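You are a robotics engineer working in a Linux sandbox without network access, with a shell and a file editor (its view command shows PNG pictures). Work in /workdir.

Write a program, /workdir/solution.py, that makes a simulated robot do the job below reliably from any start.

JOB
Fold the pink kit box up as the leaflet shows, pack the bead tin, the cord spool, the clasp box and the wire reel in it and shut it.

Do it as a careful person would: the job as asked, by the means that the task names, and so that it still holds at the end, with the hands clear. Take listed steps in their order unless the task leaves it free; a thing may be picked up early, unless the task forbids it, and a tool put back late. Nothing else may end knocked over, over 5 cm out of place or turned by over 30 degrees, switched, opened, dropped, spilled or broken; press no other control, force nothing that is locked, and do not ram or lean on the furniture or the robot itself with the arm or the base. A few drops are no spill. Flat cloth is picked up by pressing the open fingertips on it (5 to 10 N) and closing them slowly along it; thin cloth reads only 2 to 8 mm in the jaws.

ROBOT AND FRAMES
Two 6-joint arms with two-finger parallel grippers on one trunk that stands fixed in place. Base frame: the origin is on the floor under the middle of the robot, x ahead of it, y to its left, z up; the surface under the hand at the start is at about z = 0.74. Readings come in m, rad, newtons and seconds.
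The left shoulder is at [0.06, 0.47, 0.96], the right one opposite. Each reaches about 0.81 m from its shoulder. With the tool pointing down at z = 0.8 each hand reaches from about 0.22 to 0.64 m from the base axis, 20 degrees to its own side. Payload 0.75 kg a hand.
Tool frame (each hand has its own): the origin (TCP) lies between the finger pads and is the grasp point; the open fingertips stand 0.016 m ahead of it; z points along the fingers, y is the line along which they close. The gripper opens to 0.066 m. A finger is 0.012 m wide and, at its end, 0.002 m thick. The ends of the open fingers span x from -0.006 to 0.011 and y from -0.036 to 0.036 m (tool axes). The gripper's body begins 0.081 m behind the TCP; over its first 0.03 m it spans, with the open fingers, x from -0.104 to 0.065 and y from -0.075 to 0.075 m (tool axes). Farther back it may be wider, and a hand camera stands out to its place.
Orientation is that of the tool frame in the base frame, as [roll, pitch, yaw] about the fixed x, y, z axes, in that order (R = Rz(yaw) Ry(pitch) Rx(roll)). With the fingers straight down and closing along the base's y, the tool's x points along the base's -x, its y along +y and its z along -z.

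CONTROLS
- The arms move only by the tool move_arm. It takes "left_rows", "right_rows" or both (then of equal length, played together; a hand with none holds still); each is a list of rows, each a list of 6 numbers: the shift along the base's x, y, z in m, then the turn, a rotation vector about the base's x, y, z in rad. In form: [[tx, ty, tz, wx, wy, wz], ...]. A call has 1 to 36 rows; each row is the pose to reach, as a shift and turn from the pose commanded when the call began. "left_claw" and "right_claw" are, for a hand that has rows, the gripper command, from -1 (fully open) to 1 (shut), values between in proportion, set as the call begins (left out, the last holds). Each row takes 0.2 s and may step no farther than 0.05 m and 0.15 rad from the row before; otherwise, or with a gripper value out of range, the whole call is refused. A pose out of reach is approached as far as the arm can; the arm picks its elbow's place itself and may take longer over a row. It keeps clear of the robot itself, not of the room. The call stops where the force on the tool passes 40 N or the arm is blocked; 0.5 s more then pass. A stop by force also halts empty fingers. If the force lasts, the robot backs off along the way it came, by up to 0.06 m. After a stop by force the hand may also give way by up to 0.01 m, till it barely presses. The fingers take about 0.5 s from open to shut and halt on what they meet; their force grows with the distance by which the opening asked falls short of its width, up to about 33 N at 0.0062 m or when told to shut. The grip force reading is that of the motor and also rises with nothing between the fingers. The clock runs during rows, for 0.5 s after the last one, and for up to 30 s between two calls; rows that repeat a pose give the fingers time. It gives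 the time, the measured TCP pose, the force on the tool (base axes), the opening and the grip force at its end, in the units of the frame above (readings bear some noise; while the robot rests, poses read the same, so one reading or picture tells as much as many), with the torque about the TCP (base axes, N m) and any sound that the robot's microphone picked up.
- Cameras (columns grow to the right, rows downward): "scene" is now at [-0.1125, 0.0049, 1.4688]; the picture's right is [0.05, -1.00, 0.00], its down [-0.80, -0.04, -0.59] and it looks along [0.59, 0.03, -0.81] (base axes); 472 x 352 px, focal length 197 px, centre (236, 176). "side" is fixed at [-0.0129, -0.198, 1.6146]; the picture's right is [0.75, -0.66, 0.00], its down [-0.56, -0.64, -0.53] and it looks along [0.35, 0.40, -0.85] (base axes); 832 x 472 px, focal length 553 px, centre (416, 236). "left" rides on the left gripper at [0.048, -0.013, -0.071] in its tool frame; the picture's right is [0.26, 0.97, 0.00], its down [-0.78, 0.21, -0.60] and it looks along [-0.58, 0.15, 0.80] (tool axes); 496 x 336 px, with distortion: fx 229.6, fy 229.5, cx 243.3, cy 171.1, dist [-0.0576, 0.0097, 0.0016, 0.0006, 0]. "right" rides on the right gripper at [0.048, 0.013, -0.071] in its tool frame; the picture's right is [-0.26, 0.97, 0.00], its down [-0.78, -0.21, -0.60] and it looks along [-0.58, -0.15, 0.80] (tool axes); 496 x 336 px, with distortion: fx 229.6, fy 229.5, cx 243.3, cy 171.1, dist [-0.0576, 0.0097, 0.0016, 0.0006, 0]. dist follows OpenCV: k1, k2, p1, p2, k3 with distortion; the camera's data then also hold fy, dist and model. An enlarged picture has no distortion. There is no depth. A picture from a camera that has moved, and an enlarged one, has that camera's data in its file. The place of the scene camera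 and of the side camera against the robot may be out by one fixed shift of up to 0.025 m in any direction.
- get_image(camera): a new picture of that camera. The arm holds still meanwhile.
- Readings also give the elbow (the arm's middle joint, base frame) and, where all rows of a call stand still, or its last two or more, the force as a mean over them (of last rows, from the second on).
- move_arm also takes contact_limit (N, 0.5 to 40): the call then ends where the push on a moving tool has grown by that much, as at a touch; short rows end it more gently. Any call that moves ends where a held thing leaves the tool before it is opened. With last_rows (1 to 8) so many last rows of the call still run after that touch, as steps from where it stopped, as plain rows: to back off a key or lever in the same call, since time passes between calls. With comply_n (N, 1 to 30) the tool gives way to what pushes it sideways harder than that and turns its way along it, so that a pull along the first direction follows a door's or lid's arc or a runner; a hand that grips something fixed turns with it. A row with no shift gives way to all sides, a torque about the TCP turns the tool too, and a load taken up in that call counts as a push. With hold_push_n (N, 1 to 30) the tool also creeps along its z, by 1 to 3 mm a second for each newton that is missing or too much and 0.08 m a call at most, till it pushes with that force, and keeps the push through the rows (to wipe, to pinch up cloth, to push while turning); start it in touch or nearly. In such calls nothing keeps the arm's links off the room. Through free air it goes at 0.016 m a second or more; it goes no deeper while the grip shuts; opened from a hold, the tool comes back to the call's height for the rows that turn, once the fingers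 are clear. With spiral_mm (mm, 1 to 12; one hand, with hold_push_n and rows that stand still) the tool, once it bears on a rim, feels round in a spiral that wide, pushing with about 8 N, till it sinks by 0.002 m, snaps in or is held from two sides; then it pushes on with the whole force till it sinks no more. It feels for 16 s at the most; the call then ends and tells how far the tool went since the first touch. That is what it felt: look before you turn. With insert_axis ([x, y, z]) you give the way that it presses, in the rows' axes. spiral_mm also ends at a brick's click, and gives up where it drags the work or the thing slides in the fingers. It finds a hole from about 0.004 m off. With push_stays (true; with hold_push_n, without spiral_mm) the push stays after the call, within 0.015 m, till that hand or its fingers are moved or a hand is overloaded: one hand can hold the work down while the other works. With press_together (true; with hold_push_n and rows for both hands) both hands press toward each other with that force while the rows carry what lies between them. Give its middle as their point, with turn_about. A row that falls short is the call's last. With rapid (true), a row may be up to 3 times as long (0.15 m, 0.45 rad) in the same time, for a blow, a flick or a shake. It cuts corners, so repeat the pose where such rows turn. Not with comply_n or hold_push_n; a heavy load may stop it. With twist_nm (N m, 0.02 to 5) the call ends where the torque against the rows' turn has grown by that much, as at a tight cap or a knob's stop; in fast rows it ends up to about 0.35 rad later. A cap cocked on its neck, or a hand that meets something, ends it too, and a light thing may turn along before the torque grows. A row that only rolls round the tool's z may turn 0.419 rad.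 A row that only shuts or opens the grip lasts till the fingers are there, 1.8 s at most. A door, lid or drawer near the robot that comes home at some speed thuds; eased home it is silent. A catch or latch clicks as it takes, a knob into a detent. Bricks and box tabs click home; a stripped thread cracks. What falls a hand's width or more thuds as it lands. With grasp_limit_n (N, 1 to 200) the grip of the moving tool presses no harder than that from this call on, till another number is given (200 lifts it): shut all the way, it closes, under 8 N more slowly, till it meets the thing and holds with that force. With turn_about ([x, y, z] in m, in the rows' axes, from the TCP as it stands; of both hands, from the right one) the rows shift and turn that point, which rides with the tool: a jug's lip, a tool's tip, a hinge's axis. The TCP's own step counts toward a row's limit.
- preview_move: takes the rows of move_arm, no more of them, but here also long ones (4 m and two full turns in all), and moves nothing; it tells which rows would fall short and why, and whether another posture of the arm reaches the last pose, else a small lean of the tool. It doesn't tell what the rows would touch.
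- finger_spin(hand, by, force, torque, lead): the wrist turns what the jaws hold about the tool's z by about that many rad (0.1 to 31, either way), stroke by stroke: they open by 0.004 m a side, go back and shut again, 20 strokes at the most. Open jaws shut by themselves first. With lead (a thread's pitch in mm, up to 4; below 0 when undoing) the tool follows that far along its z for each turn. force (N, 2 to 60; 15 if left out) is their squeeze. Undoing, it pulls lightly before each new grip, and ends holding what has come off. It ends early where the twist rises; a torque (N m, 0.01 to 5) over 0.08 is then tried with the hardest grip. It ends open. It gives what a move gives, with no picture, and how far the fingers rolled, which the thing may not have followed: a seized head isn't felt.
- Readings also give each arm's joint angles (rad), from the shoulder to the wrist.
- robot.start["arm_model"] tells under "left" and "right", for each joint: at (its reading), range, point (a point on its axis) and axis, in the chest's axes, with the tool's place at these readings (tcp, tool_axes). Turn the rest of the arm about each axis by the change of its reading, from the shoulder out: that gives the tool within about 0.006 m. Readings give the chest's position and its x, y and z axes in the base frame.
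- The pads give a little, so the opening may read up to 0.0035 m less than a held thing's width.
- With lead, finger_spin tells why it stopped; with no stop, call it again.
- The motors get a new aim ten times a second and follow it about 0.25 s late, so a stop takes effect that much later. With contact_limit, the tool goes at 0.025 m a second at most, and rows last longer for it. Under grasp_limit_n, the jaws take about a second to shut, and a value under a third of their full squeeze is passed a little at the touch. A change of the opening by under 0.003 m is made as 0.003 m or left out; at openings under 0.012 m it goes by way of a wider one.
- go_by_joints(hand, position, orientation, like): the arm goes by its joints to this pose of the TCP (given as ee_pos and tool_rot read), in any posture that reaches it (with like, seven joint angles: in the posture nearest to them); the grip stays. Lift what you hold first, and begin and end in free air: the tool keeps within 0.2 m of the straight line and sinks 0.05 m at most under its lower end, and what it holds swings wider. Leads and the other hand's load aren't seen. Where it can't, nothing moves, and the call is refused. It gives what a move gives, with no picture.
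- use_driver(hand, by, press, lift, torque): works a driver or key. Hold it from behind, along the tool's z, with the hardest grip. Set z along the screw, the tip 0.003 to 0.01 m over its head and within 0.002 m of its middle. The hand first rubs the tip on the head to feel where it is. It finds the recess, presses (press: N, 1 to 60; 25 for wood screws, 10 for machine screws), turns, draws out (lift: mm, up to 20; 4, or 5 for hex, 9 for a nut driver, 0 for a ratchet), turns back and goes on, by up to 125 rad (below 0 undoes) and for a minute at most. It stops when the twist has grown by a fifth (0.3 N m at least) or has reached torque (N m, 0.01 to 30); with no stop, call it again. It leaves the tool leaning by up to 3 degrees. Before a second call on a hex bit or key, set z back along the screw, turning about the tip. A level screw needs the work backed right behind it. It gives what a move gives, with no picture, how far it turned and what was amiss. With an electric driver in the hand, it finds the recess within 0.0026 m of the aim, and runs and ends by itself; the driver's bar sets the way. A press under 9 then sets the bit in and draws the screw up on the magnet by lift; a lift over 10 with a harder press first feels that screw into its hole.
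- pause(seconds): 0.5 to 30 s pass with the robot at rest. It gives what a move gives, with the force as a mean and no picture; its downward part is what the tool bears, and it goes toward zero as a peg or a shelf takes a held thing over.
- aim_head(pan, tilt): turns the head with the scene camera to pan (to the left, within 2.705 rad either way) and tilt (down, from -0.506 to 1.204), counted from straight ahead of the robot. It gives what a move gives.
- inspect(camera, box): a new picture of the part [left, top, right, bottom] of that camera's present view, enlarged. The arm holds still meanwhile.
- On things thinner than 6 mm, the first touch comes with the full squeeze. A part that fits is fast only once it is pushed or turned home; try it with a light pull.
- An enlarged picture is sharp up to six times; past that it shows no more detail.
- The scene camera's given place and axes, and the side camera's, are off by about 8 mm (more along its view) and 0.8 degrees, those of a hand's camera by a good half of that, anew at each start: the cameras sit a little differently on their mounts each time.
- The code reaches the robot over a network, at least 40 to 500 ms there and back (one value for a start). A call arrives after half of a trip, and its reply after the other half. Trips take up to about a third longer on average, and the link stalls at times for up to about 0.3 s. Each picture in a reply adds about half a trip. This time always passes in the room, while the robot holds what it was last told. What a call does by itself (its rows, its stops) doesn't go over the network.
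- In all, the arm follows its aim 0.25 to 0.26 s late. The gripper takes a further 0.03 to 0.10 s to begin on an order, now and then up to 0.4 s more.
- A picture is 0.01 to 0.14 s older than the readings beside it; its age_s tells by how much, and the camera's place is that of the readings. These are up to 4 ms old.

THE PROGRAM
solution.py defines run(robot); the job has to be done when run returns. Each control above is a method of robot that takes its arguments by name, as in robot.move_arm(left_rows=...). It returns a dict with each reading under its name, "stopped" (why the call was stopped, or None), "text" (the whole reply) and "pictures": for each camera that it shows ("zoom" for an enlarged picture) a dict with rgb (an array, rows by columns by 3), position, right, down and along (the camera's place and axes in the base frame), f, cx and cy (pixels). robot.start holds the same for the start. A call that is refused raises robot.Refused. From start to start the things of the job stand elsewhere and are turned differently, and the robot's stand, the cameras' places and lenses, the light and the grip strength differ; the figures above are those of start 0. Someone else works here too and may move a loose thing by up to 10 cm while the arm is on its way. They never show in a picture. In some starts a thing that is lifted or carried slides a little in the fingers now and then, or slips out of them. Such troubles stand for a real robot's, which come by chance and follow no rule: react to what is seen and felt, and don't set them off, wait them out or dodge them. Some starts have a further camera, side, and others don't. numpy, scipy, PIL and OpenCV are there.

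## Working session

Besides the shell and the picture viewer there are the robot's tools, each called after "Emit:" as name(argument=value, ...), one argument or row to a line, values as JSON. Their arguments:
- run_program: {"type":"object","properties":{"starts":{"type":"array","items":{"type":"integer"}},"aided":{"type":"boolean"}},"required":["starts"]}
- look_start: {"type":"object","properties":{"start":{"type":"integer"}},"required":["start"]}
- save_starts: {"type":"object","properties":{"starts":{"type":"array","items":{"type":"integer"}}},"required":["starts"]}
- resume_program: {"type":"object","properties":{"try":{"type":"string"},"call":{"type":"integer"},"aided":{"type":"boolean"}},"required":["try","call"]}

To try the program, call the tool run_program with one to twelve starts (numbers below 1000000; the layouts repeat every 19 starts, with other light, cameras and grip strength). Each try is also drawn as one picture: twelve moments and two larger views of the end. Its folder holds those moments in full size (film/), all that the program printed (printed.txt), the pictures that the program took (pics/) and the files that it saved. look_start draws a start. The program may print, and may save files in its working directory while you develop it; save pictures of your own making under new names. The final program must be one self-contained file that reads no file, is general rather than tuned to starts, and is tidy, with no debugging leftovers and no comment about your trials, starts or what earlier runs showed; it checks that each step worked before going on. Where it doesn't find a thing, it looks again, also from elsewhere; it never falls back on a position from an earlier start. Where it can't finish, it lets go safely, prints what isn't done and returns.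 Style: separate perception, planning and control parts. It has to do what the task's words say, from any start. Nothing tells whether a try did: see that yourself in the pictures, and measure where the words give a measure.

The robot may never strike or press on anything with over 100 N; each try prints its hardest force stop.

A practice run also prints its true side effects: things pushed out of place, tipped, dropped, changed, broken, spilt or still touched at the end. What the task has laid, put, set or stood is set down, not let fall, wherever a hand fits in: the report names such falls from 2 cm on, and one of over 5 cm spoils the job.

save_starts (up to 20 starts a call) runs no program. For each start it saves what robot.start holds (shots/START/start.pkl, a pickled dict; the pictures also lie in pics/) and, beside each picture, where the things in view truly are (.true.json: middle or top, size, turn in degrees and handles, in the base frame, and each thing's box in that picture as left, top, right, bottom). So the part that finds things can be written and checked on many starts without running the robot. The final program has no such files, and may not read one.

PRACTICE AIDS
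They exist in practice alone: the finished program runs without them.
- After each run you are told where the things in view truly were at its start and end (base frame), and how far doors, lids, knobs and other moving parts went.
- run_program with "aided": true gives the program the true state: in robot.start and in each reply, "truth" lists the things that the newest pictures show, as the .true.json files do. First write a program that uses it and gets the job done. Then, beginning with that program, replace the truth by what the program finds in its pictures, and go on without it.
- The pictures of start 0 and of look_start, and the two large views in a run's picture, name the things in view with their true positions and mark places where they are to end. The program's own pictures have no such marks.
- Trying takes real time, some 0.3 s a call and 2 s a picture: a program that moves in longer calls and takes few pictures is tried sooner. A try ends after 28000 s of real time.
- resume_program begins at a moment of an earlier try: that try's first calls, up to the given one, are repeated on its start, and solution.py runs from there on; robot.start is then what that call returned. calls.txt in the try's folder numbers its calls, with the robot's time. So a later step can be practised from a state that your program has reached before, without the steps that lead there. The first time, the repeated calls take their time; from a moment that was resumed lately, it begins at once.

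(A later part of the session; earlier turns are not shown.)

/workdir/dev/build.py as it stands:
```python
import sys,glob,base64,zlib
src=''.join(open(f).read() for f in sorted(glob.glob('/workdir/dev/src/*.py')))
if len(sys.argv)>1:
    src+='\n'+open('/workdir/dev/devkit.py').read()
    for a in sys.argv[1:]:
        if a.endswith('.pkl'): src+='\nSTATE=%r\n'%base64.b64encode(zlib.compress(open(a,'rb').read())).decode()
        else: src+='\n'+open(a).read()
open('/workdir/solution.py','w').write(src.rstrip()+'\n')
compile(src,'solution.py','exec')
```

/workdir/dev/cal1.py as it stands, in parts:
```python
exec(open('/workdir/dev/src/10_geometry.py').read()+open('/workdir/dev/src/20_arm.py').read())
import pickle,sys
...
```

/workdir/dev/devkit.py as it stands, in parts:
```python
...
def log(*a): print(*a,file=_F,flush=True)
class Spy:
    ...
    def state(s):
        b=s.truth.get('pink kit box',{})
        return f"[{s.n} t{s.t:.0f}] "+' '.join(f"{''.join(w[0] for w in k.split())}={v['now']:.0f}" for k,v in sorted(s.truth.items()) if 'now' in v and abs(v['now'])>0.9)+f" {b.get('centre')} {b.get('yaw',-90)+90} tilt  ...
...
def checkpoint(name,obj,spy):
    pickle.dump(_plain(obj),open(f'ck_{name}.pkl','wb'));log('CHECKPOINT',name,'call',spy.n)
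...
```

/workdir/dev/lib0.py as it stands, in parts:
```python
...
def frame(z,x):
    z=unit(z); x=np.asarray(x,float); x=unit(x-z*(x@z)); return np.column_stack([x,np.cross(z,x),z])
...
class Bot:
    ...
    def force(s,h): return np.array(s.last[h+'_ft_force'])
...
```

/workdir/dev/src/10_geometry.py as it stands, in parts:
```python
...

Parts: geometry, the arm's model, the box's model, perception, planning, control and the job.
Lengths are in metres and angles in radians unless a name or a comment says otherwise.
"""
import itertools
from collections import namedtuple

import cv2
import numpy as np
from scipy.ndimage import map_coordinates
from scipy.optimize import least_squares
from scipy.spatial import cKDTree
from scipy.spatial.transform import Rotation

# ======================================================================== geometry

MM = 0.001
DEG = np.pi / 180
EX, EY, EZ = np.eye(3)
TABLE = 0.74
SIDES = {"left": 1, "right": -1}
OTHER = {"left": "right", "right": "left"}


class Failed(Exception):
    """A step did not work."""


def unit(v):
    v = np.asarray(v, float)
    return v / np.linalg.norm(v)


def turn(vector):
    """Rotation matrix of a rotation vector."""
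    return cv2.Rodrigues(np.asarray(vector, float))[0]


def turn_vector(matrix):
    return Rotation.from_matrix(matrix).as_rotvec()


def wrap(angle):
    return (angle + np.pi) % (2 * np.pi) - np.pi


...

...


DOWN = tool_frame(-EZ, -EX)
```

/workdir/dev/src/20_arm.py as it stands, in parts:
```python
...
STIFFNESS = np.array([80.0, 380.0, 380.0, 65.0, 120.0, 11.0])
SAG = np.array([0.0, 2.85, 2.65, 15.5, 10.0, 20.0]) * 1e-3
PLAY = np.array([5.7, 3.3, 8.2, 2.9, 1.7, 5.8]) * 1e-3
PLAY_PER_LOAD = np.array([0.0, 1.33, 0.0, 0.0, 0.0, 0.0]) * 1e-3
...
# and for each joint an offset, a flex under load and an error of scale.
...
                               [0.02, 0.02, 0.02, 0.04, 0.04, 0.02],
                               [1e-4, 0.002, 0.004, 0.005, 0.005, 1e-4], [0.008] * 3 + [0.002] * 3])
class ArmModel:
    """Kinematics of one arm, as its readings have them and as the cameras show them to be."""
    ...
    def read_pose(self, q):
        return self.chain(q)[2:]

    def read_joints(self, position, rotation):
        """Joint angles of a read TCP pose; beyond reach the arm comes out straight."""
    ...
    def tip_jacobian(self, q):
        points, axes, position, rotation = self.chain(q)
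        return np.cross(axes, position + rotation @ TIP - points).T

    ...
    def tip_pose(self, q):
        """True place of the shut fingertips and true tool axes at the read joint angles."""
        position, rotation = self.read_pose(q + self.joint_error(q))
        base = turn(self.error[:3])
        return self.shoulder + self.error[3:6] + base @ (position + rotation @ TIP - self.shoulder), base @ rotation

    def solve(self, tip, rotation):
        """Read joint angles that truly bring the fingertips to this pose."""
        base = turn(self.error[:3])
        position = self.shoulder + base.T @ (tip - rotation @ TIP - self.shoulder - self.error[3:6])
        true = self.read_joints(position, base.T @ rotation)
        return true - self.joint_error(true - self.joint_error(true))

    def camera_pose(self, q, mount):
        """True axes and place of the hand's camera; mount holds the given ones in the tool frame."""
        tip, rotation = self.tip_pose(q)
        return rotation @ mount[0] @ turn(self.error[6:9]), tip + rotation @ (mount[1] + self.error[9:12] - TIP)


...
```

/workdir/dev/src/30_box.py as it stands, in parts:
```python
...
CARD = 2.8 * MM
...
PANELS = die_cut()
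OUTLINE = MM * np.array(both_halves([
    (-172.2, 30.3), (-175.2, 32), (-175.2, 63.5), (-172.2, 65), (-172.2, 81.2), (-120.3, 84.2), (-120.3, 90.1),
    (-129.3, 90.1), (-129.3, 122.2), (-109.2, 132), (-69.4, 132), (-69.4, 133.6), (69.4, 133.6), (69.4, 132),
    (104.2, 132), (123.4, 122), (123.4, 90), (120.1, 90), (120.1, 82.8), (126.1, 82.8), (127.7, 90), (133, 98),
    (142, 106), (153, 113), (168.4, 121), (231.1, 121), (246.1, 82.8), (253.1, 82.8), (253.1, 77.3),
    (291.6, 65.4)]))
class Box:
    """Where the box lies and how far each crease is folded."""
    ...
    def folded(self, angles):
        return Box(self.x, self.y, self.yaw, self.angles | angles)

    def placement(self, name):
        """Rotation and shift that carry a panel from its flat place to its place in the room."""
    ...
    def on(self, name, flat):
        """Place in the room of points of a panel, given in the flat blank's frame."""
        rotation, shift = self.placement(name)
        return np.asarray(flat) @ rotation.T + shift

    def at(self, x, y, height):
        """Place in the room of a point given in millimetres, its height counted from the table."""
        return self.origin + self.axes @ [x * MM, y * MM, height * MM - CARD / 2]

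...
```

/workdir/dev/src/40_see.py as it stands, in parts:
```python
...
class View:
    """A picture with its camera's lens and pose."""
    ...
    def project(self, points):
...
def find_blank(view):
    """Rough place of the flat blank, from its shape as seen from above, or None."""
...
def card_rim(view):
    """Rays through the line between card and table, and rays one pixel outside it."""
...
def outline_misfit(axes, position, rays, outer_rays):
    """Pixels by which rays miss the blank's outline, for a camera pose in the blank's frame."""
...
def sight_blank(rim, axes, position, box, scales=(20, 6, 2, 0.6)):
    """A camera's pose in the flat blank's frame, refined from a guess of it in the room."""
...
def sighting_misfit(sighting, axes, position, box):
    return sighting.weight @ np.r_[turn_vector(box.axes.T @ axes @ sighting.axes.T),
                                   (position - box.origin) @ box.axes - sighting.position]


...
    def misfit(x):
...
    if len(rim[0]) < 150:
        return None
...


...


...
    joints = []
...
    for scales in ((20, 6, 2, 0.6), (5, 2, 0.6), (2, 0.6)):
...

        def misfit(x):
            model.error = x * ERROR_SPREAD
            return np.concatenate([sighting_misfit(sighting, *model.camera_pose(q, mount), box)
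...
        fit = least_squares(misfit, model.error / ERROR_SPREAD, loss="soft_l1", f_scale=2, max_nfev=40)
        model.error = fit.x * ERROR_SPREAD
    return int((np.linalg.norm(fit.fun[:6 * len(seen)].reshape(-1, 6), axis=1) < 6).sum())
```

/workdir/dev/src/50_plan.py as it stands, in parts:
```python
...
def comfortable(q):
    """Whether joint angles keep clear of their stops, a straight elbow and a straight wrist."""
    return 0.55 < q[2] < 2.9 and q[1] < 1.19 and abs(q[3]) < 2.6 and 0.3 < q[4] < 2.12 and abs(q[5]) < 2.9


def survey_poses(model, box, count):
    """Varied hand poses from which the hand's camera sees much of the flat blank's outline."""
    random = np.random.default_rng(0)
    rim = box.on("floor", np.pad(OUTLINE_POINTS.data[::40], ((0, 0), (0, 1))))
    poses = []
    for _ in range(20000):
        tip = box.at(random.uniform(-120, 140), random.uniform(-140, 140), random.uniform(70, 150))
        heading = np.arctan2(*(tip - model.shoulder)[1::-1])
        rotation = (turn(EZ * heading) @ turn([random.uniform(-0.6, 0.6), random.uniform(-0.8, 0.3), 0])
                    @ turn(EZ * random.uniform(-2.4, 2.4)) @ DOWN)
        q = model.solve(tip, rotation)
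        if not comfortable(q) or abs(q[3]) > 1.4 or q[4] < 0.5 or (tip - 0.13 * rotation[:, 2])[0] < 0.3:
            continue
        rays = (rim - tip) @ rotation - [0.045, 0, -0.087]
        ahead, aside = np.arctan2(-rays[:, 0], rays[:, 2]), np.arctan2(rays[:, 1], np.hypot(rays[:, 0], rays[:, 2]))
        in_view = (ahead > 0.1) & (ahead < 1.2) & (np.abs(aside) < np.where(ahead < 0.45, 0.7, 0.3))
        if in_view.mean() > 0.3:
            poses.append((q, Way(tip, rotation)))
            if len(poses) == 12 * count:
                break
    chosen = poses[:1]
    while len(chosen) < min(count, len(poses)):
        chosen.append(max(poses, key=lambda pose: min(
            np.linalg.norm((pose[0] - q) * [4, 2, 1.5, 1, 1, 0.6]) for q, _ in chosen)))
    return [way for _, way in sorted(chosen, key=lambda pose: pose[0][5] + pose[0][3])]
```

```bash
cd /workdir; python3 - <<'E'
import re
p='dev/src/20_arm.py';s=open(p).read()
s=s.replace("""ERROR_SPREAD = np.concatenate([[0.005] * 3, [0.005] * 3, [0.012] * 3, [0.004] * 3,""","""ERROR_SPREAD = np.concatenate([[0.005, 0.005, 0.015], [0.012, 0.012, 0.005], [0.012] * 3, [0.004] * 3,""")
s=s.rstrip()+'''


def finger_points(gap, fingers):
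    """Points on the fingers' edges, in tool axes from the shut tip; fingers holds their signs along y."""
    back, across, out = np.meshgrid(np.arange(0, 50.0), np.linspace(0, 1, 5), [0, 1], indexing="ij")
    x = (across - 1) * (5.5 + 0.364 * back) + across * (5.5 + 0.213 * back)
    y = gap / MM / 2 + np.where(out, 1.8 + 0.456 * back, 0.105 * back)
    return MM * np.vstack([np.column_stack([x.ravel(), sign * y.ravel(), -back.ravel()]) for sign in fingers])


'''
open(p,'w').write(s)

p='dev/src/40_see.py';s=open(p).read()
i=s.index('def calibrate_arm')
s=s[:i]+'''def place_blank(rim, camera, box):
    """Place of the flat blank, refined from a guess, for a camera whose pose is known; None if it does not fit."""
    def misfit(x):
        guess = Box(*x[:3])
        return np.r_[outline_misfit(guess.axes.T @ camera.axes, (camera.position - guess.origin) @ guess.axes, *rim)
                     - x[3], np.full(9, x[3])]
    if len(rim[0]) < 150:
        return None
    x = np.array([box.x, box.y, box.yaw, 0])
    for scale in (20, 6, 2, 0.6):
        x = least_squares(misfit, x, loss="cauchy", f_scale=scale, x_scale=[0.01, 0.01, 0.05, 1], max_nfev=25).x
    return Box(*x[:3]) if (np.abs(misfit(x)) < 1.5).mean() > 0.6 else None


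Shot = namedtuple("Shot", "view rim box")


def calibrate_arm(model, mount, shots):
    """Fits an arm's errors to its hand camera's shots of the flat blank; tells how many of them agree."""
    joints = []
    for shot in shots:
        tool = shot.view.axes @ mount[0].T
        joints.append(model.read_joints(shot.view.position - tool @ mount[1], tool))
    for scales in ((20, 6, 2, 0.6), (5, 2, 0.6), (2, 0.6)):
        seen = [(q, sight_blank(shot.rim, *model.camera_pose(q, mount), shot.box, scales), shot.box)
                for q, shot in zip(joints, shots)]
        seen = [entry for entry in seen if entry[1].good]

        def misfit(x):
            model.error = x * ERROR_SPREAD
            return np.concatenate([sighting_misfit(sighting, *model.camera_pose(q, mount), box)
                                   for q, sighting, box in seen] + [x])
        fit = least_squares(misfit, model.error / ERROR_SPREAD, loss="soft_l1", f_scale=2, max_nfev=40)
        model.error = fit.x * ERROR_SPREAD
    return int((np.linalg.norm(fit.fun[:6 * len(seen)].reshape(-1, 6), axis=1) < 6).sum())


'''
open(p,'w').write(s)

p='dev/src/50_plan.py';s=open(p).read()
s=s.replace('''planning


def line''','''planning

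Way = namedtuple("Way", "tip rotation force", defaults=(np.zeros(3),))
OPEN, SHUT = 66 * MM, 0.0
CREASE_TORQUE = 1.22  # N m for each metre of crease


def lean(box, tilt=0, toward=0, spin=180):
    """Tool axes from degrees in the box's frame: the azimuth of the tool's x, then the fingers' tilt and its way."""
    hinge = np.array([np.sin(toward * DEG), -np.cos(toward * DEG), 0])
    return box.axes @ turn(hinge * tilt * DEG) @ turn(EZ * (spin + 180) * DEG) @ DOWN


def shifted(way, shift):
    return Way(way.tip + shift, way.rotation)


def swung(way, centre, vector):
    """A pose turned about a point."""
    rotation = turn(vector)
    return way._replace(tip=centre + rotation @ (way.tip - centre), rotation=rotation @ way.rotation)


def reaching(model, tip, least=0):
    """The most upright pose at a point that the arm reaches with ease, or None."""
    heading = np.arctan2(*(tip - model.shoulder)[1::-1])
    for tilt in range(least, 41, 5):
        rotation = turn(EZ * heading) @ turn(-EY * tilt * DEG) @ turn(-EZ * heading) @ DOWN
        q = model.solve(tip, rotation)
        if comfortable(q) and q[2] > 0.8:
            return Way(tip, rotation)
    return None


class Stroke:
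    """The arc on which a hand of fixed orientation pushes a panel round its crease.

    The fingertip circles the crease as the point spot (millimetres on the flat blank) would.
    """

    def __init__(self, box, panel, spot, rotation, gap=SHUT):
        self.box, self.name, self.panel = box, panel, PANELS[panel]
        self.spot, self.rotation, self.gap = np.append(spot, 0) * MM, rotation, gap
        lower = -np.sign(rotation[2, 1])
        self.points = finger_points(gap, [lower] if gap else [1, -1])
        self.blade = rotation @ [0, lower * gap / 2, 0]
        self.along = np.cross(EZ, self.panel.outward)
        self.radius = (self.spot - self.panel.pivot) @ self.panel.outward
        self.push = CREASE_TORQUE * np.ptp(self.panel.corners @ self.along) / self.radius

    def way(self, angle, effort=0.0):
        box = self.box.folded({self.name: angle})
        return Way(box.on(self.name, self.spot) - self.blade, self.rotation,
                   effort * self.push * box.placement(self.name)[0][:, 2])

    def arc(self, start, end, effort=0.0):
        count = int(abs(end - start) * self.radius / (6 * MM)) + 1
        return [self.way(angle, effort) for angle in np.linspace(start, end, count + 1)[1:]]

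    def pushed(self, way):
        """The angle to which the fingers push the panel in a pose."""
        rotation, shift = self.box.placement(self.panel.parent)
        local = (way.tip + self.points @ way.rotation.T - shift) @ rotation - self.panel.pivot
        out, up = local @ self.panel.outward, local[:, 2]
        radius = np.hypot(out, up)
        flat = self.panel.pivot + np.outer(local @ self.along, self.along) + np.outer(radius, self.panel.outward)
        touching = within(self.panel.corners, flat)
        touching[0] = True
        angles = wrap(np.arctan2(up, out) - np.pi / 2) + np.pi / 2 + CARD / 2 / radius
        return angles[touching].max()

    def angle_for(self, wanted):
        """How far round its arc the fingertip has to go to push the panel to an angle."""
        angle = wanted
        for _ in range(12):
            angle += 0.6 * (wanted - self.pushed(self.way(angle)))
        return angle


def line''')
s=s.replace("def survey_poses(model, box, count):","def survey_poses(model, box, count):")
open(p,'w').write(s)

p='dev/src/10_geometry.py';s=open(p).read()
s=s.replace('''DOWN = tool_frame''','''def within(corners, points):
    """Which points lie in a convex polygon, going by x and y."""
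    edges = np.roll(corners, -1, 0) - corners
    off = points[:, None] - corners
    sides = edges[:, 0] * off[..., 1] - edges[:, 1] * off[..., 0]
    return (sides >= 0).all(1) | (sides <= 0).all(1)


DOWN = tool_frame''')
open(p,'w').write(s)
E
cat > dev/src/60_control.py <<'E'
# ======================================================================== control


class Arm:
    """One arm's state, and the commands that make its soft joints follow a path of the fingertips."""

    def __init__(self, side, start):
        chest = np.array(start["chest position"]) + start["arm_model"][side]["point"][1]
        self.side, self.model = side, ArmModel(side, chest)
        self.heading, self.trim = np.zeros(6), np.zeros(6)
        self.take(start)
        self.commanded, self.target = (self.read[0], DOWN), self.pose

    def take(self, reply):
        self.read = (np.array(reply[self.side + "_ee_pos"]),
                     Rotation.from_euler("xyz", reply[self.side + "_tool_rot"]).as_matrix())
        self.q = self.model.read_joints(*self.read)
        self.gap = reply[self.side + "_finger_gap"]
        self.force = np.array(reply[self.side + "_ft_force"])

    @property
    def pose(self):
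        return Way(*self.model.tip_pose(self.q))

    def aims(self, path):
        """Poses to command for a path, with sag, friction and the wanted push allowed for."""
        poses, before = [], self.model.solve(*self.target[:2])
        for way in path:
            q = self.model.solve(way.tip, way.rotation)
            self.heading = np.clip(self.heading + (q - before) / 0.002, -1, 1)
            self.trim *= np.exp(-np.abs(q - before) / 0.15)
            load = self.model.load(q)
            push = self.model.tip_jacobian(q).T @ way.force / STIFFNESS
            poses.append(self.model.read_pose(q - SAG * load + push + self.trim
                                              + self.heading * (PLAY + PLAY_PER_LOAD * np.abs(load))))
            before = q
        self.target = path[-1]
        return poses

    def correct(self):
        """Makes the next command take up what the free arm still lacks of its target."""
        lack = self.model.solve(*self.target[:2]) - self.q
        off = np.abs(lack) > 0.0008
        self.trim += np.where(off & (self.heading * np.sign(lack) > 0.99), np.clip(lack, -0.01, 0.01), 0)
        self.heading = np.where(off, np.sign(lack), self.heading)


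def short_steps(starts, aims):
    """The hands' lists of poses, made equally long and filled in so that no row steps too far."""
    rows = {side: [starts[side]] for side in aims}
    for k in range(max(map(len, aims.values()))):
        steps = {}
        for side, poses in aims.items():
            (position, rotation), (new_position, new_rotation) = rows[side][-1], poses[min(k, len(poses) - 1)]
            steps[side] = position, rotation, new_position - position, turn_vector(new_rotation @ rotation.T)
        count = 1 + int(max(max(np.linalg.norm(step[2]) / 0.048, np.linalg.norm(step[3]) / 0.145)
                            for step in steps.values()))
        for side, (position, rotation, shift, swing) in steps.items():
            rows[side] += [(position + shift * share, turn(swing * share) @ rotation)
                           for share in np.arange(1, count + 1) / count]
    return {side: poses[1:] for side, poses in rows.items()}


class Body:
    """The robot's arms, head and cameras."""

    def __init__(self, robot):
        self.robot = robot
        self.arms = {side: Arm(side, robot.start) for side in SIDES}
        self.mounts = {side: [] for side in SIDES}
        self.heard = ""
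        self.scene = None

    def take(self, reply):
        for arm in self.arms.values():
            arm.take(reply)
        self.heard += reply["text"].lower()

    def unwind(self, side, position, rotation):
        """Goes by the joints to a read pose, after which the commanded pose is known exactly."""
        self.take(self.robot.go_by_joints(hand=side, position=[float(v) for v in position],
                                          orientation=Rotation.from_matrix(rotation).as_euler("xyz").tolist()))
        arm = self.arms[side]
        arm.commanded, arm.target = (np.array(position, float), rotation), arm.pose

    def follow(self, paths, gaps=None, **options):
        """Plays paths of one way point a row, together; gaps gives openings of the fingers."""
        aims = short_steps({side: arm.commanded for side, arm in self.arms.items()},
                           {side: self.arms[side].aims(path) for side, path in paths.items()})
        for first in range(0, max(map(len, aims.values())), 36):
            call = dict(options)
            for side, poses in aims.items():
                position, rotation = self.arms[side].commanded
                part = poses[first:first + 36]
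                call[side + "_rows"] = [np.r_[p - position, turn_vector(r @ rotation.T)].tolist() for p, r in part]
                if gaps and gaps.get(side) is not None:
                    call[side + "_claw"] = float(np.clip(1 - 2 * gaps[side] / OPEN, -1, 1))
            reply = self.robot.move_arm(**call)
            self.take(reply)
            cut_short = reply["stopped"] or "out of reach" in reply["text"]
            for side, poses in aims.items():
                arm = self.arms[side]
                arm.commanded = arm.read if cut_short else poses[first:first + 36][-1]
                arm.target = arm.pose if cut_short else arm.target
            if cut_short:
                raise Failed(f"a move was cut short: {reply['stopped'] or 'out of reach'}")

    def route(self, side, ways, step):
        """Straight lines from an arm's last target through way points."""
        arm = self.arms[side]
        return [point for start, end in zip([arm.target, *ways], ways) for point in line(arm.model, start, end, step)]

    def go(self, side, *ways, step=0.035, gap=None, **options):
        self.follow({side: self.route(side, ways, step)}, {side: gap}, **options)

    def go_both(self, ways, step=0.035, gaps=None):
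        self.follow({side: self.route(side, points, step) for side, points in ways.items()}, gaps)

    def settle(self, side, tolerance=0.8 * MM):
        """Brings a free hand closer to its target."""
        arm = self.arms[side]
        for _ in range(3):
            if np.linalg.norm(arm.pose.tip - arm.target.tip) < tolerance:
                return
            arm.correct()
            self.follow({side: [arm.target]})

    def grip(self, side, gap, force=200):
        """Moves the fingers with the arm at rest; gives the opening that they come to."""
        arm = self.arms[side]
        self.follow({side: [arm.target] * (2 if gap else 5)}, {side: gap}, grasp_limit_n=force)
        return arm.gap

    def wait(self, seconds):
        self.take(self.robot.pause(seconds=seconds))

    def aim_head(self, pan, tilt):
        self.take(self.robot.aim_head(pan=pan, tilt=tilt))
        self.scene = View(self.robot.get_image(camera="scene")["pictures"]["scene"])

    def look(self, points=None):
        """A scene picture, enlarged so that it just holds the points if any are given."""
        if points is None:
            view = View(self.robot.get_image(camera="scene")["pictures"]["scene"])
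        else:
            pixels = self.scene.project(points)
            corners = np.clip([np.floor(pixels.min(0)), np.ceil(pixels.max(0))], 0, self.scene.rgb.shape[1::-1])
            view = View(self.robot.inspect(camera="scene", box=corners.astype(int).ravel().tolist())["pictures"]["zoom"])
        view.axes, view.position = self.scene.axes, self.scene.position
        return view

    def hand_view(self, side):
        view = View(self.robot.get_image(camera=side)["pictures"][side])
        position, rotation = self.arms[side].read
        self.mounts[side].append((rotation.T @ view.axes, (view.position - position) @ rotation))
        return view

    def mount(self, side):
        """The hand camera's given axes and place in the tool frame."""
        axes, places = zip(*self.mounts[side])
        return Rotation.from_matrix(np.array(axes)).mean().as_matrix(), np.median(places, axis=0)


E
cat > dev/src/70_job.py <<'E'
# ======================================================================== the job: making room

PARK = {side: Way(np.array([0.32, 0.30 * sign, 0.92]), DOWN) for side, sign in SIDES.items()}
AWAY = {side: Way(np.array([0.26, 0.42 * sign, 1.0]), DOWN) for side, sign in SIDES.items()}
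BOARD_TOP = TABLE + 10 * MM
BOARD_ASIDE = np.array([0.33, -0.33])
Place = namedtuple("Place", "xy yaw")


class Bench:
    """What is known of the things on the table, and the moves that all steps share."""

    def __init__(self, robot):
        self.body = Body(robot)
        self.arms = self.body.arms
        self.box = self.board = self.board_home = None
        self.shots = {side: [] for side in SIDES}

    def ahead(self, distance):
        """The point on the table straight ahead of the robot, as the cameras have it."""
        return np.array([distance, 0]) + np.mean([arm.model.error[3:5] for arm in self.arms.values()], axis=0)

    def park(self, *sides):
        self.body.go_both({side: [self.raised(side), PARK[side]] for side in sides or SIDES})

    def raised(self, side, height=0.075):
        target = self.arms[side].target
        return shifted(target, max(0, TABLE + height - target.tip[2]) * EZ)

    def hover(self, side, way, gap, height=0.075):
        """Goes over the things on the table to above a pose."""
        above = shifted(way, max(0.015, TABLE + height - way.tip[2]) * EZ)
        self.body.go(side, self.raised(side, height))
        self.body.go(side, above, gap=gap, grasp_limit_n=200)

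    def press(self, ways, force):
        """Brings hovering fingertips down on things and leans on them."""
        self.body.go_both({side: [shifted(way, 10 * MM * EZ)] for side, way in ways.items()}, step=0.02)
        self.body.go_both({side: [way] for side, way in ways.items()}, step=0.004)
        self.body.follow({side: [self.arms[side].pose._replace(force=-force * share * EZ) for share in (0.4, 0.7, 1)]
                          for side in ways})

    def unpress(self, *sides):
        paths = {}
        for side in sides:
            arm = self.arms[side]
            paths[side] = ([arm.pose._replace(force=arm.target.force[2] * EZ / 2), arm.pose]
                           + line(arm.model, arm.pose, shifted(arm.pose, 0.025 * EZ), 0.009))
        self.body.follow(paths)

    def drag(self, starts, ends, force):
        """Slides a flat thing over the table under the fingertips."""
        for side, way in starts.items():
            self.hover(side, way, SHUT)
        self.press(starts, force)
        count = int(max(np.linalg.norm(ends[side].tip - starts[side].tip) for side in starts) / 0.008) + 1
        paths = {}
        for side, start in starts.items():
            shift, swing = ends[side].tip - start.tip, turn_vector(ends[side].rotation @ start.rotation.T)
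            push = force * (0.4 * shift / max(np.linalg.norm(shift), 0.02) - EZ)
            touch = self.arms[side].pose.tip
            paths[side] = [Way(touch + shift * share, turn(swing * share) @ start.rotation, push)
                           for share in np.arange(count + 1) / count]
        self.body.follow(paths)
        self.unpress(*starts)

    def blank_rim(self, box):
        flat = np.pad(OUTLINE, ((0, 0), (0, 1)))
        views = [self.body.look(box.on("floor", flat[half] * 1.15)) for half in (flat[:, 0] < 0.13, flat[:, 0] > 0.06)]
        return [np.vstack(rays) for rays in zip(*map(card_rim, views))]

    def see_blank(self):
        rough = find_blank(self.body.look())
        box = rough and place_blank(self.blank_rim(rough), self.body.scene, rough)
        if not box:
            raise Failed("the flat box was not found")
        self.box = box


def get_bearings(bench):
    """Finds the flat box and, by its known shape, the true pose of the scene camera."""
    body = bench.body
    for side in SIDES:
        body.unwind(side, AWAY[side].tip, DOWN)
    for pan, tilt in ((0.0, 0.95), (0.15, 1.05), (-0.15, 0.85)):
        body.aim_head(pan, tilt)
        box = find_blank(body.scene)
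        sighting = box and sight_blank(bench.blank_rim(box), body.scene.axes, body.scene.position, box)
        if sighting and sighting.good:
            body.scene.axes, body.scene.position = box.axes @ sighting.axes, box.origin + box.axes @ sighting.position
            bench.box = box
            return
    raise Failed("the flat box was not found")


def calibrate(bench, count):
    """Measures each arm's errors with its own camera over the flat box."""
    body = bench.body
    for side, arm in bench.arms.items():
        for _ in range(3):
            box, shots = bench.box, []
            for way in survey_poses(arm.model, box, count):
                body.go(side, way, way)
                view = body.hand_view(side)
                shots.append(Shot(view, card_rim(view), box))
            body.go(side, AWAY[side])
            bench.see_blank()
            if box.distance(bench.box) < 2 * MM:
                bench.shots[side] += shots
                if calibrate_arm(arm.model, body.mount(side), bench.shots[side]) >= 0.6 * len(bench.shots[side]):
                    break
        else:
            raise Failed(f"the {side} arm could not be calibrated")


def slide_board(bench, goal, tolerance):
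    """Slides the goods board under the right hand's fingertips."""
    model = bench.arms["right"].model
    for _ in range(8):
        bench.see_board()
        shift = goal - bench.board.xy
        if np.linalg.norm(shift) < tolerance:
            return
        shift *= min(1, 0.12 / np.linalg.norm(shift))
        start, end = (reaching(model, np.append(bench.board.xy + share * shift, BOARD_TOP)) for share in (-0.05, 1))
        bench.drag({"right": start}, {"right": end}, 10)
        bench.body.go("right", bench.raised("right"), AWAY["right"])
    raise Failed("the goods board did not slide")


def centre_blank(bench):
    """Slides the flat box to where both hands reach all of its tray."""
    goal = Box(*bench.ahead(0.37), 0.0)
    for _ in range(8):
        box = bench.box
        if box.distance(goal) < 0.02:
            return
        starts, ends = ({side: reaching(bench.arms[side].model, place.at(30, 110 * sign, 3), least=10)
                         for side, sign in SIDES.items()} for place in (box, goal))
        if not all(starts.values()):
            side = "left" if starts["left"] else "right"
            starts, ends = ({side: reaching(bench.arms[side].model, place.at(0, 0, 3))} for place in (box, goal))
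        bench.drag(starts, ends, 11)
        bench.body.go_both({side: [bench.raised(side), AWAY[side]] for side in SIDES})
        bench.see_blank()
    raise Failed("the flat box did not slide")


E
python3 - <<'E'
p='/workdir/dev/src/30_box.py';s=open(p).read()
s=s.rstrip()+'''

    def distance(self, other):
        """How far the flat blank's corners lie at most from those of another."""
        flat = np.pad(OUTLINE, ((0, 0), (0, 1)))
        return np.linalg.norm(self.on("floor", flat) - other.on("floor", flat), axis=1).max()


'''
open(p,'w').write(s)
E
cp dev/x0.py dev/x0_old.py
cat > dev/x0.py <<'E'
def snap(bench,tag,side=False,c=(0,0),h=(140,150)):
    body,box=bench.body,bench.box
    v=body.look([box.at(c[0]+x*h[0],c[1]+y*h[1],z) for x in(-1,1) for y in(-1,1) for z in(0,50)])
    log(tag,body.robot.state(),*[(s[0],box.local(a.pose.tip),a.force@box.axes,round(a.gap/MM,1)) for s,a in body.arms.items() if a.pose.tip[2]<0.9])
    if side:
        sv=View(SIDEPIC(body));p=sv.project(np.array([box.at(c[0]+x*h[0],c[1]+y*h[1],z) for x in(-1,1) for y in(-1,1) for z in(0,50)]))
        body.robot.inspect(camera='side',box=np.clip([p.min(0),p.max(0)],0,sv.rgb.shape[1::-1]).astype(int).ravel().tolist())
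    return v
_SP=[]
def SIDEPIC(body):
    if not _SP: _SP.append(body.robot.get_image(camera='side')['pictures']['side'])
    return _SP[0]
def micro(body,side,p,r=0.02):
    m=body.mount(side);s=(np.asarray(p)-m[1])@m[0];u=s[:2]/s[2]*229.6+[243.3,171.1];h=r/s[2]*229.6
    body.robot.inspect(camera=side,box=np.clip([u-[h*1.47,h],u+[h*1.47,h]],0,[496,336]).astype(int).ravel().tolist())
# ---- clearance logger
from scipy.spatial import ConvexHull
def _piece(secs):
    v=np.array([[x,y,-b] for b,x0,x1,y0,y1 in secs for x in(x0,x1) for y in(y0,y1)],float)*MM
    pts=np.vstack([a+(c-a)*np.linspace(0,1,7)[:,None] for a,c in itertools.combinations(v,2)])
    return ConvexHull(v).equations,np.unique(pts.round(4),axis=0)
_HP={}
def hand_pieces(gap,side):
    k=(round(gap/MM),side)
    if k not in _HP:
        g=k[0]/2;c=-13*SIDES[side];P={}
        for s in(1,-1): P['finger%d'%s]=_piece([(0,-5.5,5.5,s*g,s*(g+1.8)),(54,-25,17,s*(g+5.7),s*(g+26.5)),(93,-28,20,s*(g+5),s*(g+26.5))])
        P['rail']=_piece([(93,-25,19,-75,75),(120,-25,19,-75,75)]);P['body']=_piece([(120,-32,28,-45,45),(240,-32,28,-35,35)])
        P['d405']=_piece([(105,-116,-53,-25,25),(170,-116,-30,-25,25)]);P['cube']=_piece([(80,37,62,c-13,c+13),(100,37,62,c-13,c+13)])
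        _HP[k]=P
    return _HP[k]
def clearances(ways,gaps):
    out=[];W={s:{n:ways[s].tip+p[1]@ways[s].rotation.T for n,p in hand_pieces(gaps[s],s).items()} for s in SIDES}
    for s in SIDES:
        for n,p in W[s].items():
            out.append((np.maximum(p[:,0]-0.17,p[:,2]-0.83).min(),s+' '+n+' deck'))
            if not n.startswith('finger'): out.append((p[:,2].min()-TABLE,s+' '+n+' table'))
        if np.linalg.norm(ways['left'].tip-ways['right'].tip)<0.3:
            o=OTHER[s]
            for m,p in W[o].items():
                l=(p-ways[s].tip)@ways[s].rotation
                for n,(eq,_) in hand_pieces(gaps[s],s).items(): out.append(((l@eq[:,:3].T+eq[:,3]).max(1).min(),f'{s} {n} {o} {m}'))
    return min(out)
_follow=Body.follow
VERBOSE=False
def follow(self,paths,gaps=None,**o):
    g={s:(gaps or {}).get(s) if (gaps or {}).get(s) is not None else a.gap for s,a in self.arms.items()}
    n=max(map(len,paths.values()));worst=(1,'')
    for k in sorted(set(list(range(0,n,3))+[n-1])):
        w={s:paths[s][min(k,len(paths[s])-1)] if s in paths else a.pose for s,a in self.arms.items()}
        worst=min(worst,clearances(w,g))
    if worst[0]<0.008: log('   !! clearance',round(worst[0]/MM),worst[1],'call',self.robot.n+1)
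    for s,p in paths.items():
        bad=[q for q in(self.arms[s].model.solve(*w[:2]) for w in p) if not comfortable(q)]
        if bad: log('   !! uneasy',s,np.round(bad[len(bad)//2],2).tolist(),len(bad),'of',len(p),'call',self.robot.n+1)
    _follow(self,paths,gaps,**o)
    if VERBOSE: log('     .',self.robot.n,*[f"{s[0]} e{(self.arms[s].pose.tip-self.arms[s].target.tip)/MM} f{self.arms[s].force}" for s in paths])
Body.follow=follow
_see_blank=Bench.see_blank
def see_blank(self):
    _see_blank(self);log('blank',round(self.box.x/MM,1),round(self.box.y/MM,1),round(self.box.yaw/DEG,1),self.body.robot.state())
Bench.see_blank=see_blank
_cal=calibrate_arm
def calibrate_arm(model,mount,shots):
    t=time.process_time();n=_cal(model,mount,shots);log('cal',model.side,n,len(shots),model.error/ERROR_SPREAD,round(time.process_time()-t));return n
def true_pose(T):
    """true box origin and yaw, from the creases' pivots"""
    A=[PANELS[k].pivot[:2] for k in T if k in PANELS and PANELS[k].parent=='floor'];B=[T[k]['pivot'][:2] for k in T if k in PANELS and PANELS[k].parent=='floor']
    A,B=np.array(A),np.array(B);a,b=A-A.mean(0),B-B.mean(0);yaw=np.arctan2((a[:,0]*b[:,1]-a[:,1]*b[:,0]).sum(),(a*b).sum())
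    return Box(*(B.mean(0)-turn(EZ*yaw)[:2,:2]@A.mean(0)),yaw)
def mine(bench,p):
    t,m=bench.gauge;return m.at(*t.local(np.array(p,float)))
def see_board(self):
    self.body.look();t=self.body.robot.truth['goods board'];self.board=Place(mine(self,t['centre'])[:2],t['yaw']*DEG);log('board',t['centre'],t['yaw'])
if not hasattr(Bench,'see_board'): Bench.see_board=see_board
def save(name,bench):
    s=bench.shots;bench.shots={};checkpoint(name,bench,bench.body.robot);bench.shots=s
E
cat > dev/x.py <<'E'
def main(robot):
    global VERBOSE
    bench=Bench(robot)
    get_bearings(bench);bench.body.look();bench.gauge=(true_pose(robot.truth),bench.box)
    calibrate(bench,5)
    save('cal',bench)
    VERBOSE=True
    bench.see_board();bench.board_home=bench.board
    slide_board(bench,BOARD_ASIDE,0.025)
    centre_blank(bench)
    VERBOSE=False
    calibrate(bench,8)
    bench.body.look();bench.gauge=(true_pose(robot.truth),bench.box)
    save('ready',bench)
E
python3 dev/build.py dev/x0.py dev/x.py; cat dev/summ.py | head -12; python3 dev/summ.py | cut -c1-170 | head -20
```

```text
import json,glob,pickle
for s in range(19):
    th={}
    for f in glob.glob(f'shots/{s}/pics/*.true.json'):
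        for t in json.load(open(f))['things']: th[t['name']]=t
    d=pickle.load(open(f'shots/{s}/start.pkl','rb'))
    b=th.get('pink kit box',{})
    print(s,b.get('centre'),b.get('size'),b.get('yaw'),th.get('pink kit box inside',{}).get('size'),'board',th['goods board']['centre'],th['goods board']['yaw'],list(d['pictures']),d['chest position'], d['head pan, tilt'])
    print('    ',[(n,th[n]['size']) for n in ('bead tin','cord spool','clasp box','wire reel') if n in th],[n for n in th if not n.startswith('pink') and n not in('bead tin','cord spool','clasp box','wire reel','goods board')])
0 [0.274, 0.224, 0.741] [0.173, 0.143, 0.003] -113.0 [0.146, 0.106] board [0.376, -0.063, 0.745] -35.0 ['scene', 'right', 'left', 'side'] [0.0001, 0.0, 0.9599] [0.051, 0.
     [('bead tin', [0.044, 0.044, 0.018]), ('cord spool', [0.04, 0.04, 0.018]), ('clasp box', [0.046, 0.034, 0.018]), ('wire reel', [0.044, 0.044, 0.017])] []
1 [0.273, 0.038, 0.741] [0.173, 0.143, 0.003] -82.0 [0.146, 0.106] board [0.332, -0.218, 0.745] -139.0 ['scene', 'right', 'left', 'side'] [0.0, 0.0, 0.9598] [-0.037, 1.20
     [('bead tin', [0.044, 0.044, 0.018]), ('cord spool', [0.04, 0.04, 0.018]), ('clasp box', [0.046, 0.034, 0.018]), ('wire reel', [0.044, 0.044, 0.017])] []
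2 [0.364, 0.168, 0.741] [0.173, 0.143, 0.003] -76.0 [0.146, 0.106] board [0.328, -0.099, 0.745] 61.0 ['scene', 'right', 'left', 'side'] [0.0001, 0.0, 0.96] [0.33, 1.124]
     [('bead tin', [0.044, 0.044, 0.018]), ('cord spool', [0.04, 0.04, 0.018]), ('clasp box', [0.046, 0.034, 0.018]), ('wire reel', [0.044, 0.044, 0.017])] []
3 [0.369, 0.145, 0.741] [0.173, 0.143, 0.003] -68.0 [0.146, 0.106] board [0.37, -0.133, 0.745] -80.0 ['scene', 'right', 'left', 'side'] [-0.0001, 0.0001, 0.96] [0.229, 0.
     [('bead tin', [0.044, 0.044, 0.018]), ('cord spool', [0.04, 0.04, 0.018]), ('clasp box', [0.046, 0.034, 0.018]), ('wire reel', [0.044, 0.044, 0.017])] []
4 [0.353, -0.049, 0.741] [0.173, 0.143, 0.003] -80.0 [0.146, 0.106] board [0.457, -0.268, 0.745] -88.0 ['scene', 'right', 'left', 'side'] [-0.0002, 0.0002, 0.96] [0.072, 
     [('bead tin', [0.044, 0.044, 0.018]), ('cord spool', [0.04, 0.04, 0.018]), ('clasp box', [0.046, 0.034, 0.018]), ('wire reel', [0.044, 0.044, 0.017])] []
5 [0.332, 0.147, 0.741] [0.173, 0.143, 0.003] -67.0 [0.146, 0.106] board [0.385, -0.082, 0.745] 15.0 ['scene', 'right', 'left', 'side'] [0.0, -0.0001, 0.96] [0.309, 1.012
     [('bead tin', [0.044, 0.044, 0.018]), ('cord spool', [0.04, 0.04, 0.018]), ('clasp box', [0.046, 0.034, 0.018]), ('wire reel', [0.044, 0.044, 0.017])] []
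6 [0.392, 0.145, 0.741] [0.173, 0.143, 0.003] -69.0 [0.146, 0.106] board [0.395, -0.098, 0.745] 126.0 ['scene', 'right', 'left', 'side'] [0.0001, 0.0001, 0.9599] [-0.138,
     [('bead tin', [0.044, 0.044, 0.018]), ('cord spool', [0.04, 0.04, 0.018]), ('clasp box', [0.046, 0.034, 0.018]), ('wire reel', [0.044, 0.044, 0.017])] []
7 [0.348, 0.189, 0.741] [0.173, 0.143, 0.003] -125.0 [0.146, 0.106] board [0.338, -0.168, 0.745] -5.0 ['scene', 'right', 'left', 'side'] [-0.0001, -0.0, 0.9603] [0.199, 0
     [('bead tin', [0.044, 0.044, 0.018]), ('cord spool', [0.04, 0.04, 0.018]), ('clasp box', [0.046, 0.034, 0.018]), ('wire reel', [0.044, 0.044, 0.017])] []
8 [0.344, 0.175, 0.741] [0.173, 0.143, 0.003] -97.0 [0.146, 0.106] board [0.424, -0.115, 0.745] -15.0 ['scene', 'right', 'left', 'side'] [0.0001, -0.0001, 0.96] [0.326, 0
     [('bead tin', [0.044, 0.044, 0.018]), ('cord spool', [0.04, 0.04, 0.018]), ('clasp box', [0.046, 0.034, 0.018]), ('wire reel', [0.044, 0.044, 0.017])] []
9 [0.357, 0.127, 0.741] [0.173, 0.143, 0.003] -85.0 [0.146, 0.106] board [0.391, -0.106, 0.745] 13.0 ['scene', 'right', 'left', 'side'] [0.0, 0.0001, 0.96] [0.122, 1.059]
     [('bead tin', [0.044, 0.044, 0.018]), ('cord spool', [0.04, 0.04, 0.018]), ('clasp box', [0.046, 0.034, 0.018]), ('wire reel', [0.044, 0.044, 0.017])] []Traceback (most recent call last):
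  File "/workdir/dev/summ.py", line 8, in <module>
    print(s,b.get('centre'),b.get('size'),b.get('yaw'),th.get('pink kit box inside',{}).get('size'),'board',th['goods board']['centre'],th['goods board']['yaw'],list(d['pictures']),d['chest position'], d['head pan, tilt'])
                                                                                                            ~~^^^^^^^^^^^^^^^
KeyError: 'goods board'
```

Emit:
run_program(
  starts=[7,6],
  aided=true,
)

```text
start 7: the program ran to its end; ended at 197 s after 108 calls; force stops 0; side effects: kit board was pushed out of place; picture: runs/026_start7/film.png
truly, at the start (base frame, m): pink kit box middle [0.348, 0.189, 0.741], turned -125.0 degrees; bead tin middle [0.381, -0.132, 0.759], turned -5.0 degrees; pink kit box inside top [0.349, 0.188, 0.743], turned -125.0 degrees; cord spool middle [0.302, -0.125, 0.759], turned -5.0 degrees; clasp box middle [0.294, -0.204, 0.759], turned -5.0 degrees; wire reel middle [0.374, -0.212, 0.758], turned -5.0 degrees; pink kit box right side middle [0.284, 0.099, 0.741], turned to 0.0 degrees (shut 90.0, open 0.0); pink kit box right back ear middle [0.361, 0.044, 0.741], turned to 0.0 degrees (shut 90.0, open 0.0); pink kit box back wall middle [0.425, 0.134, 0.741], turned to -0.0 degrees (shut 90.0, open 0.0); goods board middle [0.338, -0.168, 0.745], turned -5.0 degrees; pink kit box right front ear middle [0.204, 0.155, 0.741], turned to -0.0 degrees (shut 90.0, open 0.0); pink kit box front wall middle [0.27, 0.244, 0.741], turned to -0.0 degrees (shut 90.0, open 0.0); pink kit box right lid wing middle [0.443, -0.002, 0.741], turned to 0.0 degrees (shut 90.0, open 0.0); pink kit box wall top middle [0.248, 0.259, 0.741],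 turned to -0.0 degrees (shut 90.0, open 0.0); pink kit box lid middle [0.499, 0.081, 0.741], turned to 0.0 degrees (shut 90.0, open 0.0); pink kit box left side middle [0.411, 0.278, 0.741], turned to 0.0 degrees (shut 90.0, open 0.0)
truly, at the end (base frame, m): pink kit box middle [0.348, 0.189, 0.741], turned -125.0 degrees; bead tin middle [0.362, -0.257, 0.759], turned 3.0 degrees; pink kit box inside top [0.349, 0.188, 0.743], turned -125.0 degrees; cord spool middle [0.285, -0.261, 0.759], turned 2.0 degrees; clasp box middle [0.284, -0.344, 0.759], turned 0.0 degrees; wire reel middle [0.367, -0.339, 0.758], turned 5.0 degrees; pink kit box left front ear middle [0.332, 0.335, 0.741], turned to -0.0 degrees (shut 90.0, open 0.0); goods board middle [0.325, -0.303, 0.745], turned 3.0 degrees; pink kit box inner wall middle [0.226, 0.275, 0.741], turned to 0.0 degrees (shut 90.0, open 0.0); pink kit box wall top middle [0.248, 0.259, 0.741], turned to -0.0 degrees (shut 90.0, open 0.0); pink kit box front wall middle [0.27, 0.244, 0.741], turned to -0.0 degrees (shut 90.0, open 0.0); pink kit box left side middle [0.411, 0.278, 0.741], turned to 0.0 degrees (shut 90.0, open 0.0); pink kit box right front ear middle [0.204, 0.155, 0.741], turned to -0.0 degrees (shut 90.0, open 0.0); pink kit box left back ear middle [0.488, 0.224, 0.741], turned to 0.0 degrees (shut 90.0, open 0.0); kit box leaflet middle [0.613, 0.543, 0.873], turned -86.0 degrees; pink kit box right side middle [0.284, 0.099, 0.741], turned to 0.0 degrees (shut 90.0, open 0.0)
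truly, parts that move: pink kit box right side turns from 90 (shut) to 0 (open) degrees: 0 at the start, 0 to 0 on the way, 0 at the end; pink kit box right back ear turns from 90 (shut) to 0 (open) degrees: 0 at the start, 0 to 0 on the way, 0 at the end; pink kit box back wall turns from 90 (shut) to 0 (open) degrees: -0 at the start, -0 to -0 on the way, -0 at the end; pink kit box right front ear turns from 90 (shut) to 0 (open) degrees: -0 at the start, -0 to -0 on the way, -0 at the end; pink kit box front wall turns from 90 (shut) to 0 (open) degrees: -0 at the start, -0 to -0 on the way, -0 at the end; pink kit box right lid wing turns from 90 (shut) to 0 (open) degrees: 0 at the start, 0 to 0 on the way, 0 at the end; pink kit box wall top turns from 90 (shut) to 0 (open) degrees: -0 at the start, -0 to -0 on the way, -0 at the end; pink kit box lid turns from 90 (shut) to 0 (open) degrees: 0 at the start, 0 to 0 on the way, 0 at the end
EXC

start 6: the program ran to its end; ended at 12 s after 14 calls; force stops 0; side effects: none; picture: runs/026_start6/film.png
truly, at the start (base frame, m): pink kit box middle [0.392, 0.145, 0.741], turned -69.0 degrees; bead tin middle [0.339, -0.089, 0.759], turned 126.0 degrees; pink kit box inside top [0.393, 0.145, 0.743], turned -69.0 degrees; cord spool middle [0.386, -0.154, 0.759], turned 126.0 degrees; clasp box middle [0.451, -0.107, 0.759], turned 126.0 degrees; wire reel middle [0.404, -0.042, 0.758], turned 126.0 degrees; pink kit box wall top middle [0.277, 0.102, 0.741], turned to -0.0 degrees (shut 90.0, open 0.0); pink kit box inner wall middle [0.253, 0.093, 0.741], turned to 0.0 degrees (shut 90.0, open 0.0); pink kit box front wall middle [0.303, 0.111, 0.741], turned to -0.0 degrees (shut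 90.0, open 0.0); pink kit box right front ear middle [0.339, 0.007, 0.741], turned to -0.0 degrees (shut 90.0, open 0.0); goods board middle [0.395, -0.098, 0.745], turned 126.0 degrees; pink kit box left front ear middle [0.262, 0.214, 0.741], turned to -0.0 degrees (shut 90.0, open 0.0); pink kit box right side middle [0.43, 0.041, 0.741], turned to 0.0 degrees (shut 90.0, open 0.0); pink kit box left side middle [0.353, 0.248, 0.741], turned to 0.0 degrees (shut 90.0, open 0.0); pink kit box back wall middle [0.481, 0.178, 0.741], turned to -0.0 degrees (shut 90.0, open 0.0); pink kit box right back ear middle [0.519, 0.075, 0.741], turned to 0.0 degrees (shut 90.0, open 0.0)
truly, at the end (base frame, m): pink kit box middle [0.392, 0.145, 0.741], turned -69.0 degrees; bead tin middle [0.339, -0.089, 0.759], turned 126.0 degrees; pink kit box inside top [0.393, 0.145, 0.743], turned -69.0 degrees; cord spool middle [0.386, -0.154, 0.759], turned 126.0 degrees; clasp box middle [0.451, -0.107, 0.759], turned 126.0 degrees; wire reel middle [0.404, -0.042, 0.758], turned 126.0 degrees; pink kit box left side middle [0.353, 0.248, 0.741], turned to 0.0 degrees (shut 90.0, open 0.0); pink kit box left front ear middle [0.262, 0.214, 0.741], turned to -0.0 degrees (shut 90.0, open 0.0); pink kit box left back ear middle [0.442, 0.281, 0.741], turned to 0.0 degrees (shut 90.0, open 0.0); pink kit box left lid wing middle [0.533, 0.304, 0.741], turned to 0.0 degrees (shut 90.0, open 0.0); pink kit box front wall middle [0.303, 0.111, 0.741], turned to -0.0 degrees (shut 90.0, open 0.0); pink kit box wall top middle [0.277, 0.102, 0.741], turned to -0.0 degrees (shut 90.0, open 0.0); kit box leaflet middle [0.59, 0.581, 0.873], turned -105.0 degrees; pink kit box inner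 wall middle [0.253, 0.093, 0.741], turned to 0.0 degrees (shut 90.0, open 0.0); pink kit box back wall middle [0.481, 0.178, 0.741], turned to -0.0 degrees (shut 90.0, open 0.0); goods board middle [0.395, -0.098, 0.745], turned 126.0 degrees
truly, parts that move: pink kit box wall top turns from 90 (shut) to 0 (open) degrees: -0 at the start, -0 to -0 on the way, -0 at the end; pink kit box inner wall turns from 90 (shut) to 0 (open) degrees: 0 at the start, 0 to 0 on the way, 0 at the end; pink kit box front wall turns from 90 (shut) to 0 (open) degrees: -0 at the start, -0 to -0 on the way, -0 at the end; pink kit box right front ear turns from 90 (shut) to 0 (open) degrees: -0 at the start, -0 to -0 on the way, -0 at the end; pink kit box left front ear turns from 90 (shut) to 0 (open) degrees: -0 at the start, -0 to -0 on the way, -0 at the end; pink kit box right side turns from 90 (shut) to 0 (open) degrees: 0 at the start, 0 to 0 on the way, 0 at the end; pink kit box left side turns from 90 (shut) to 0 (open) degrees: 0 at the start, 0 to 0 on the way, 0 at the end; pink kit box back wall turns from 90 (shut) to 0 (open) degrees: -0 at the start, -0 to -0 on the way, -0 at the end
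EXC
```

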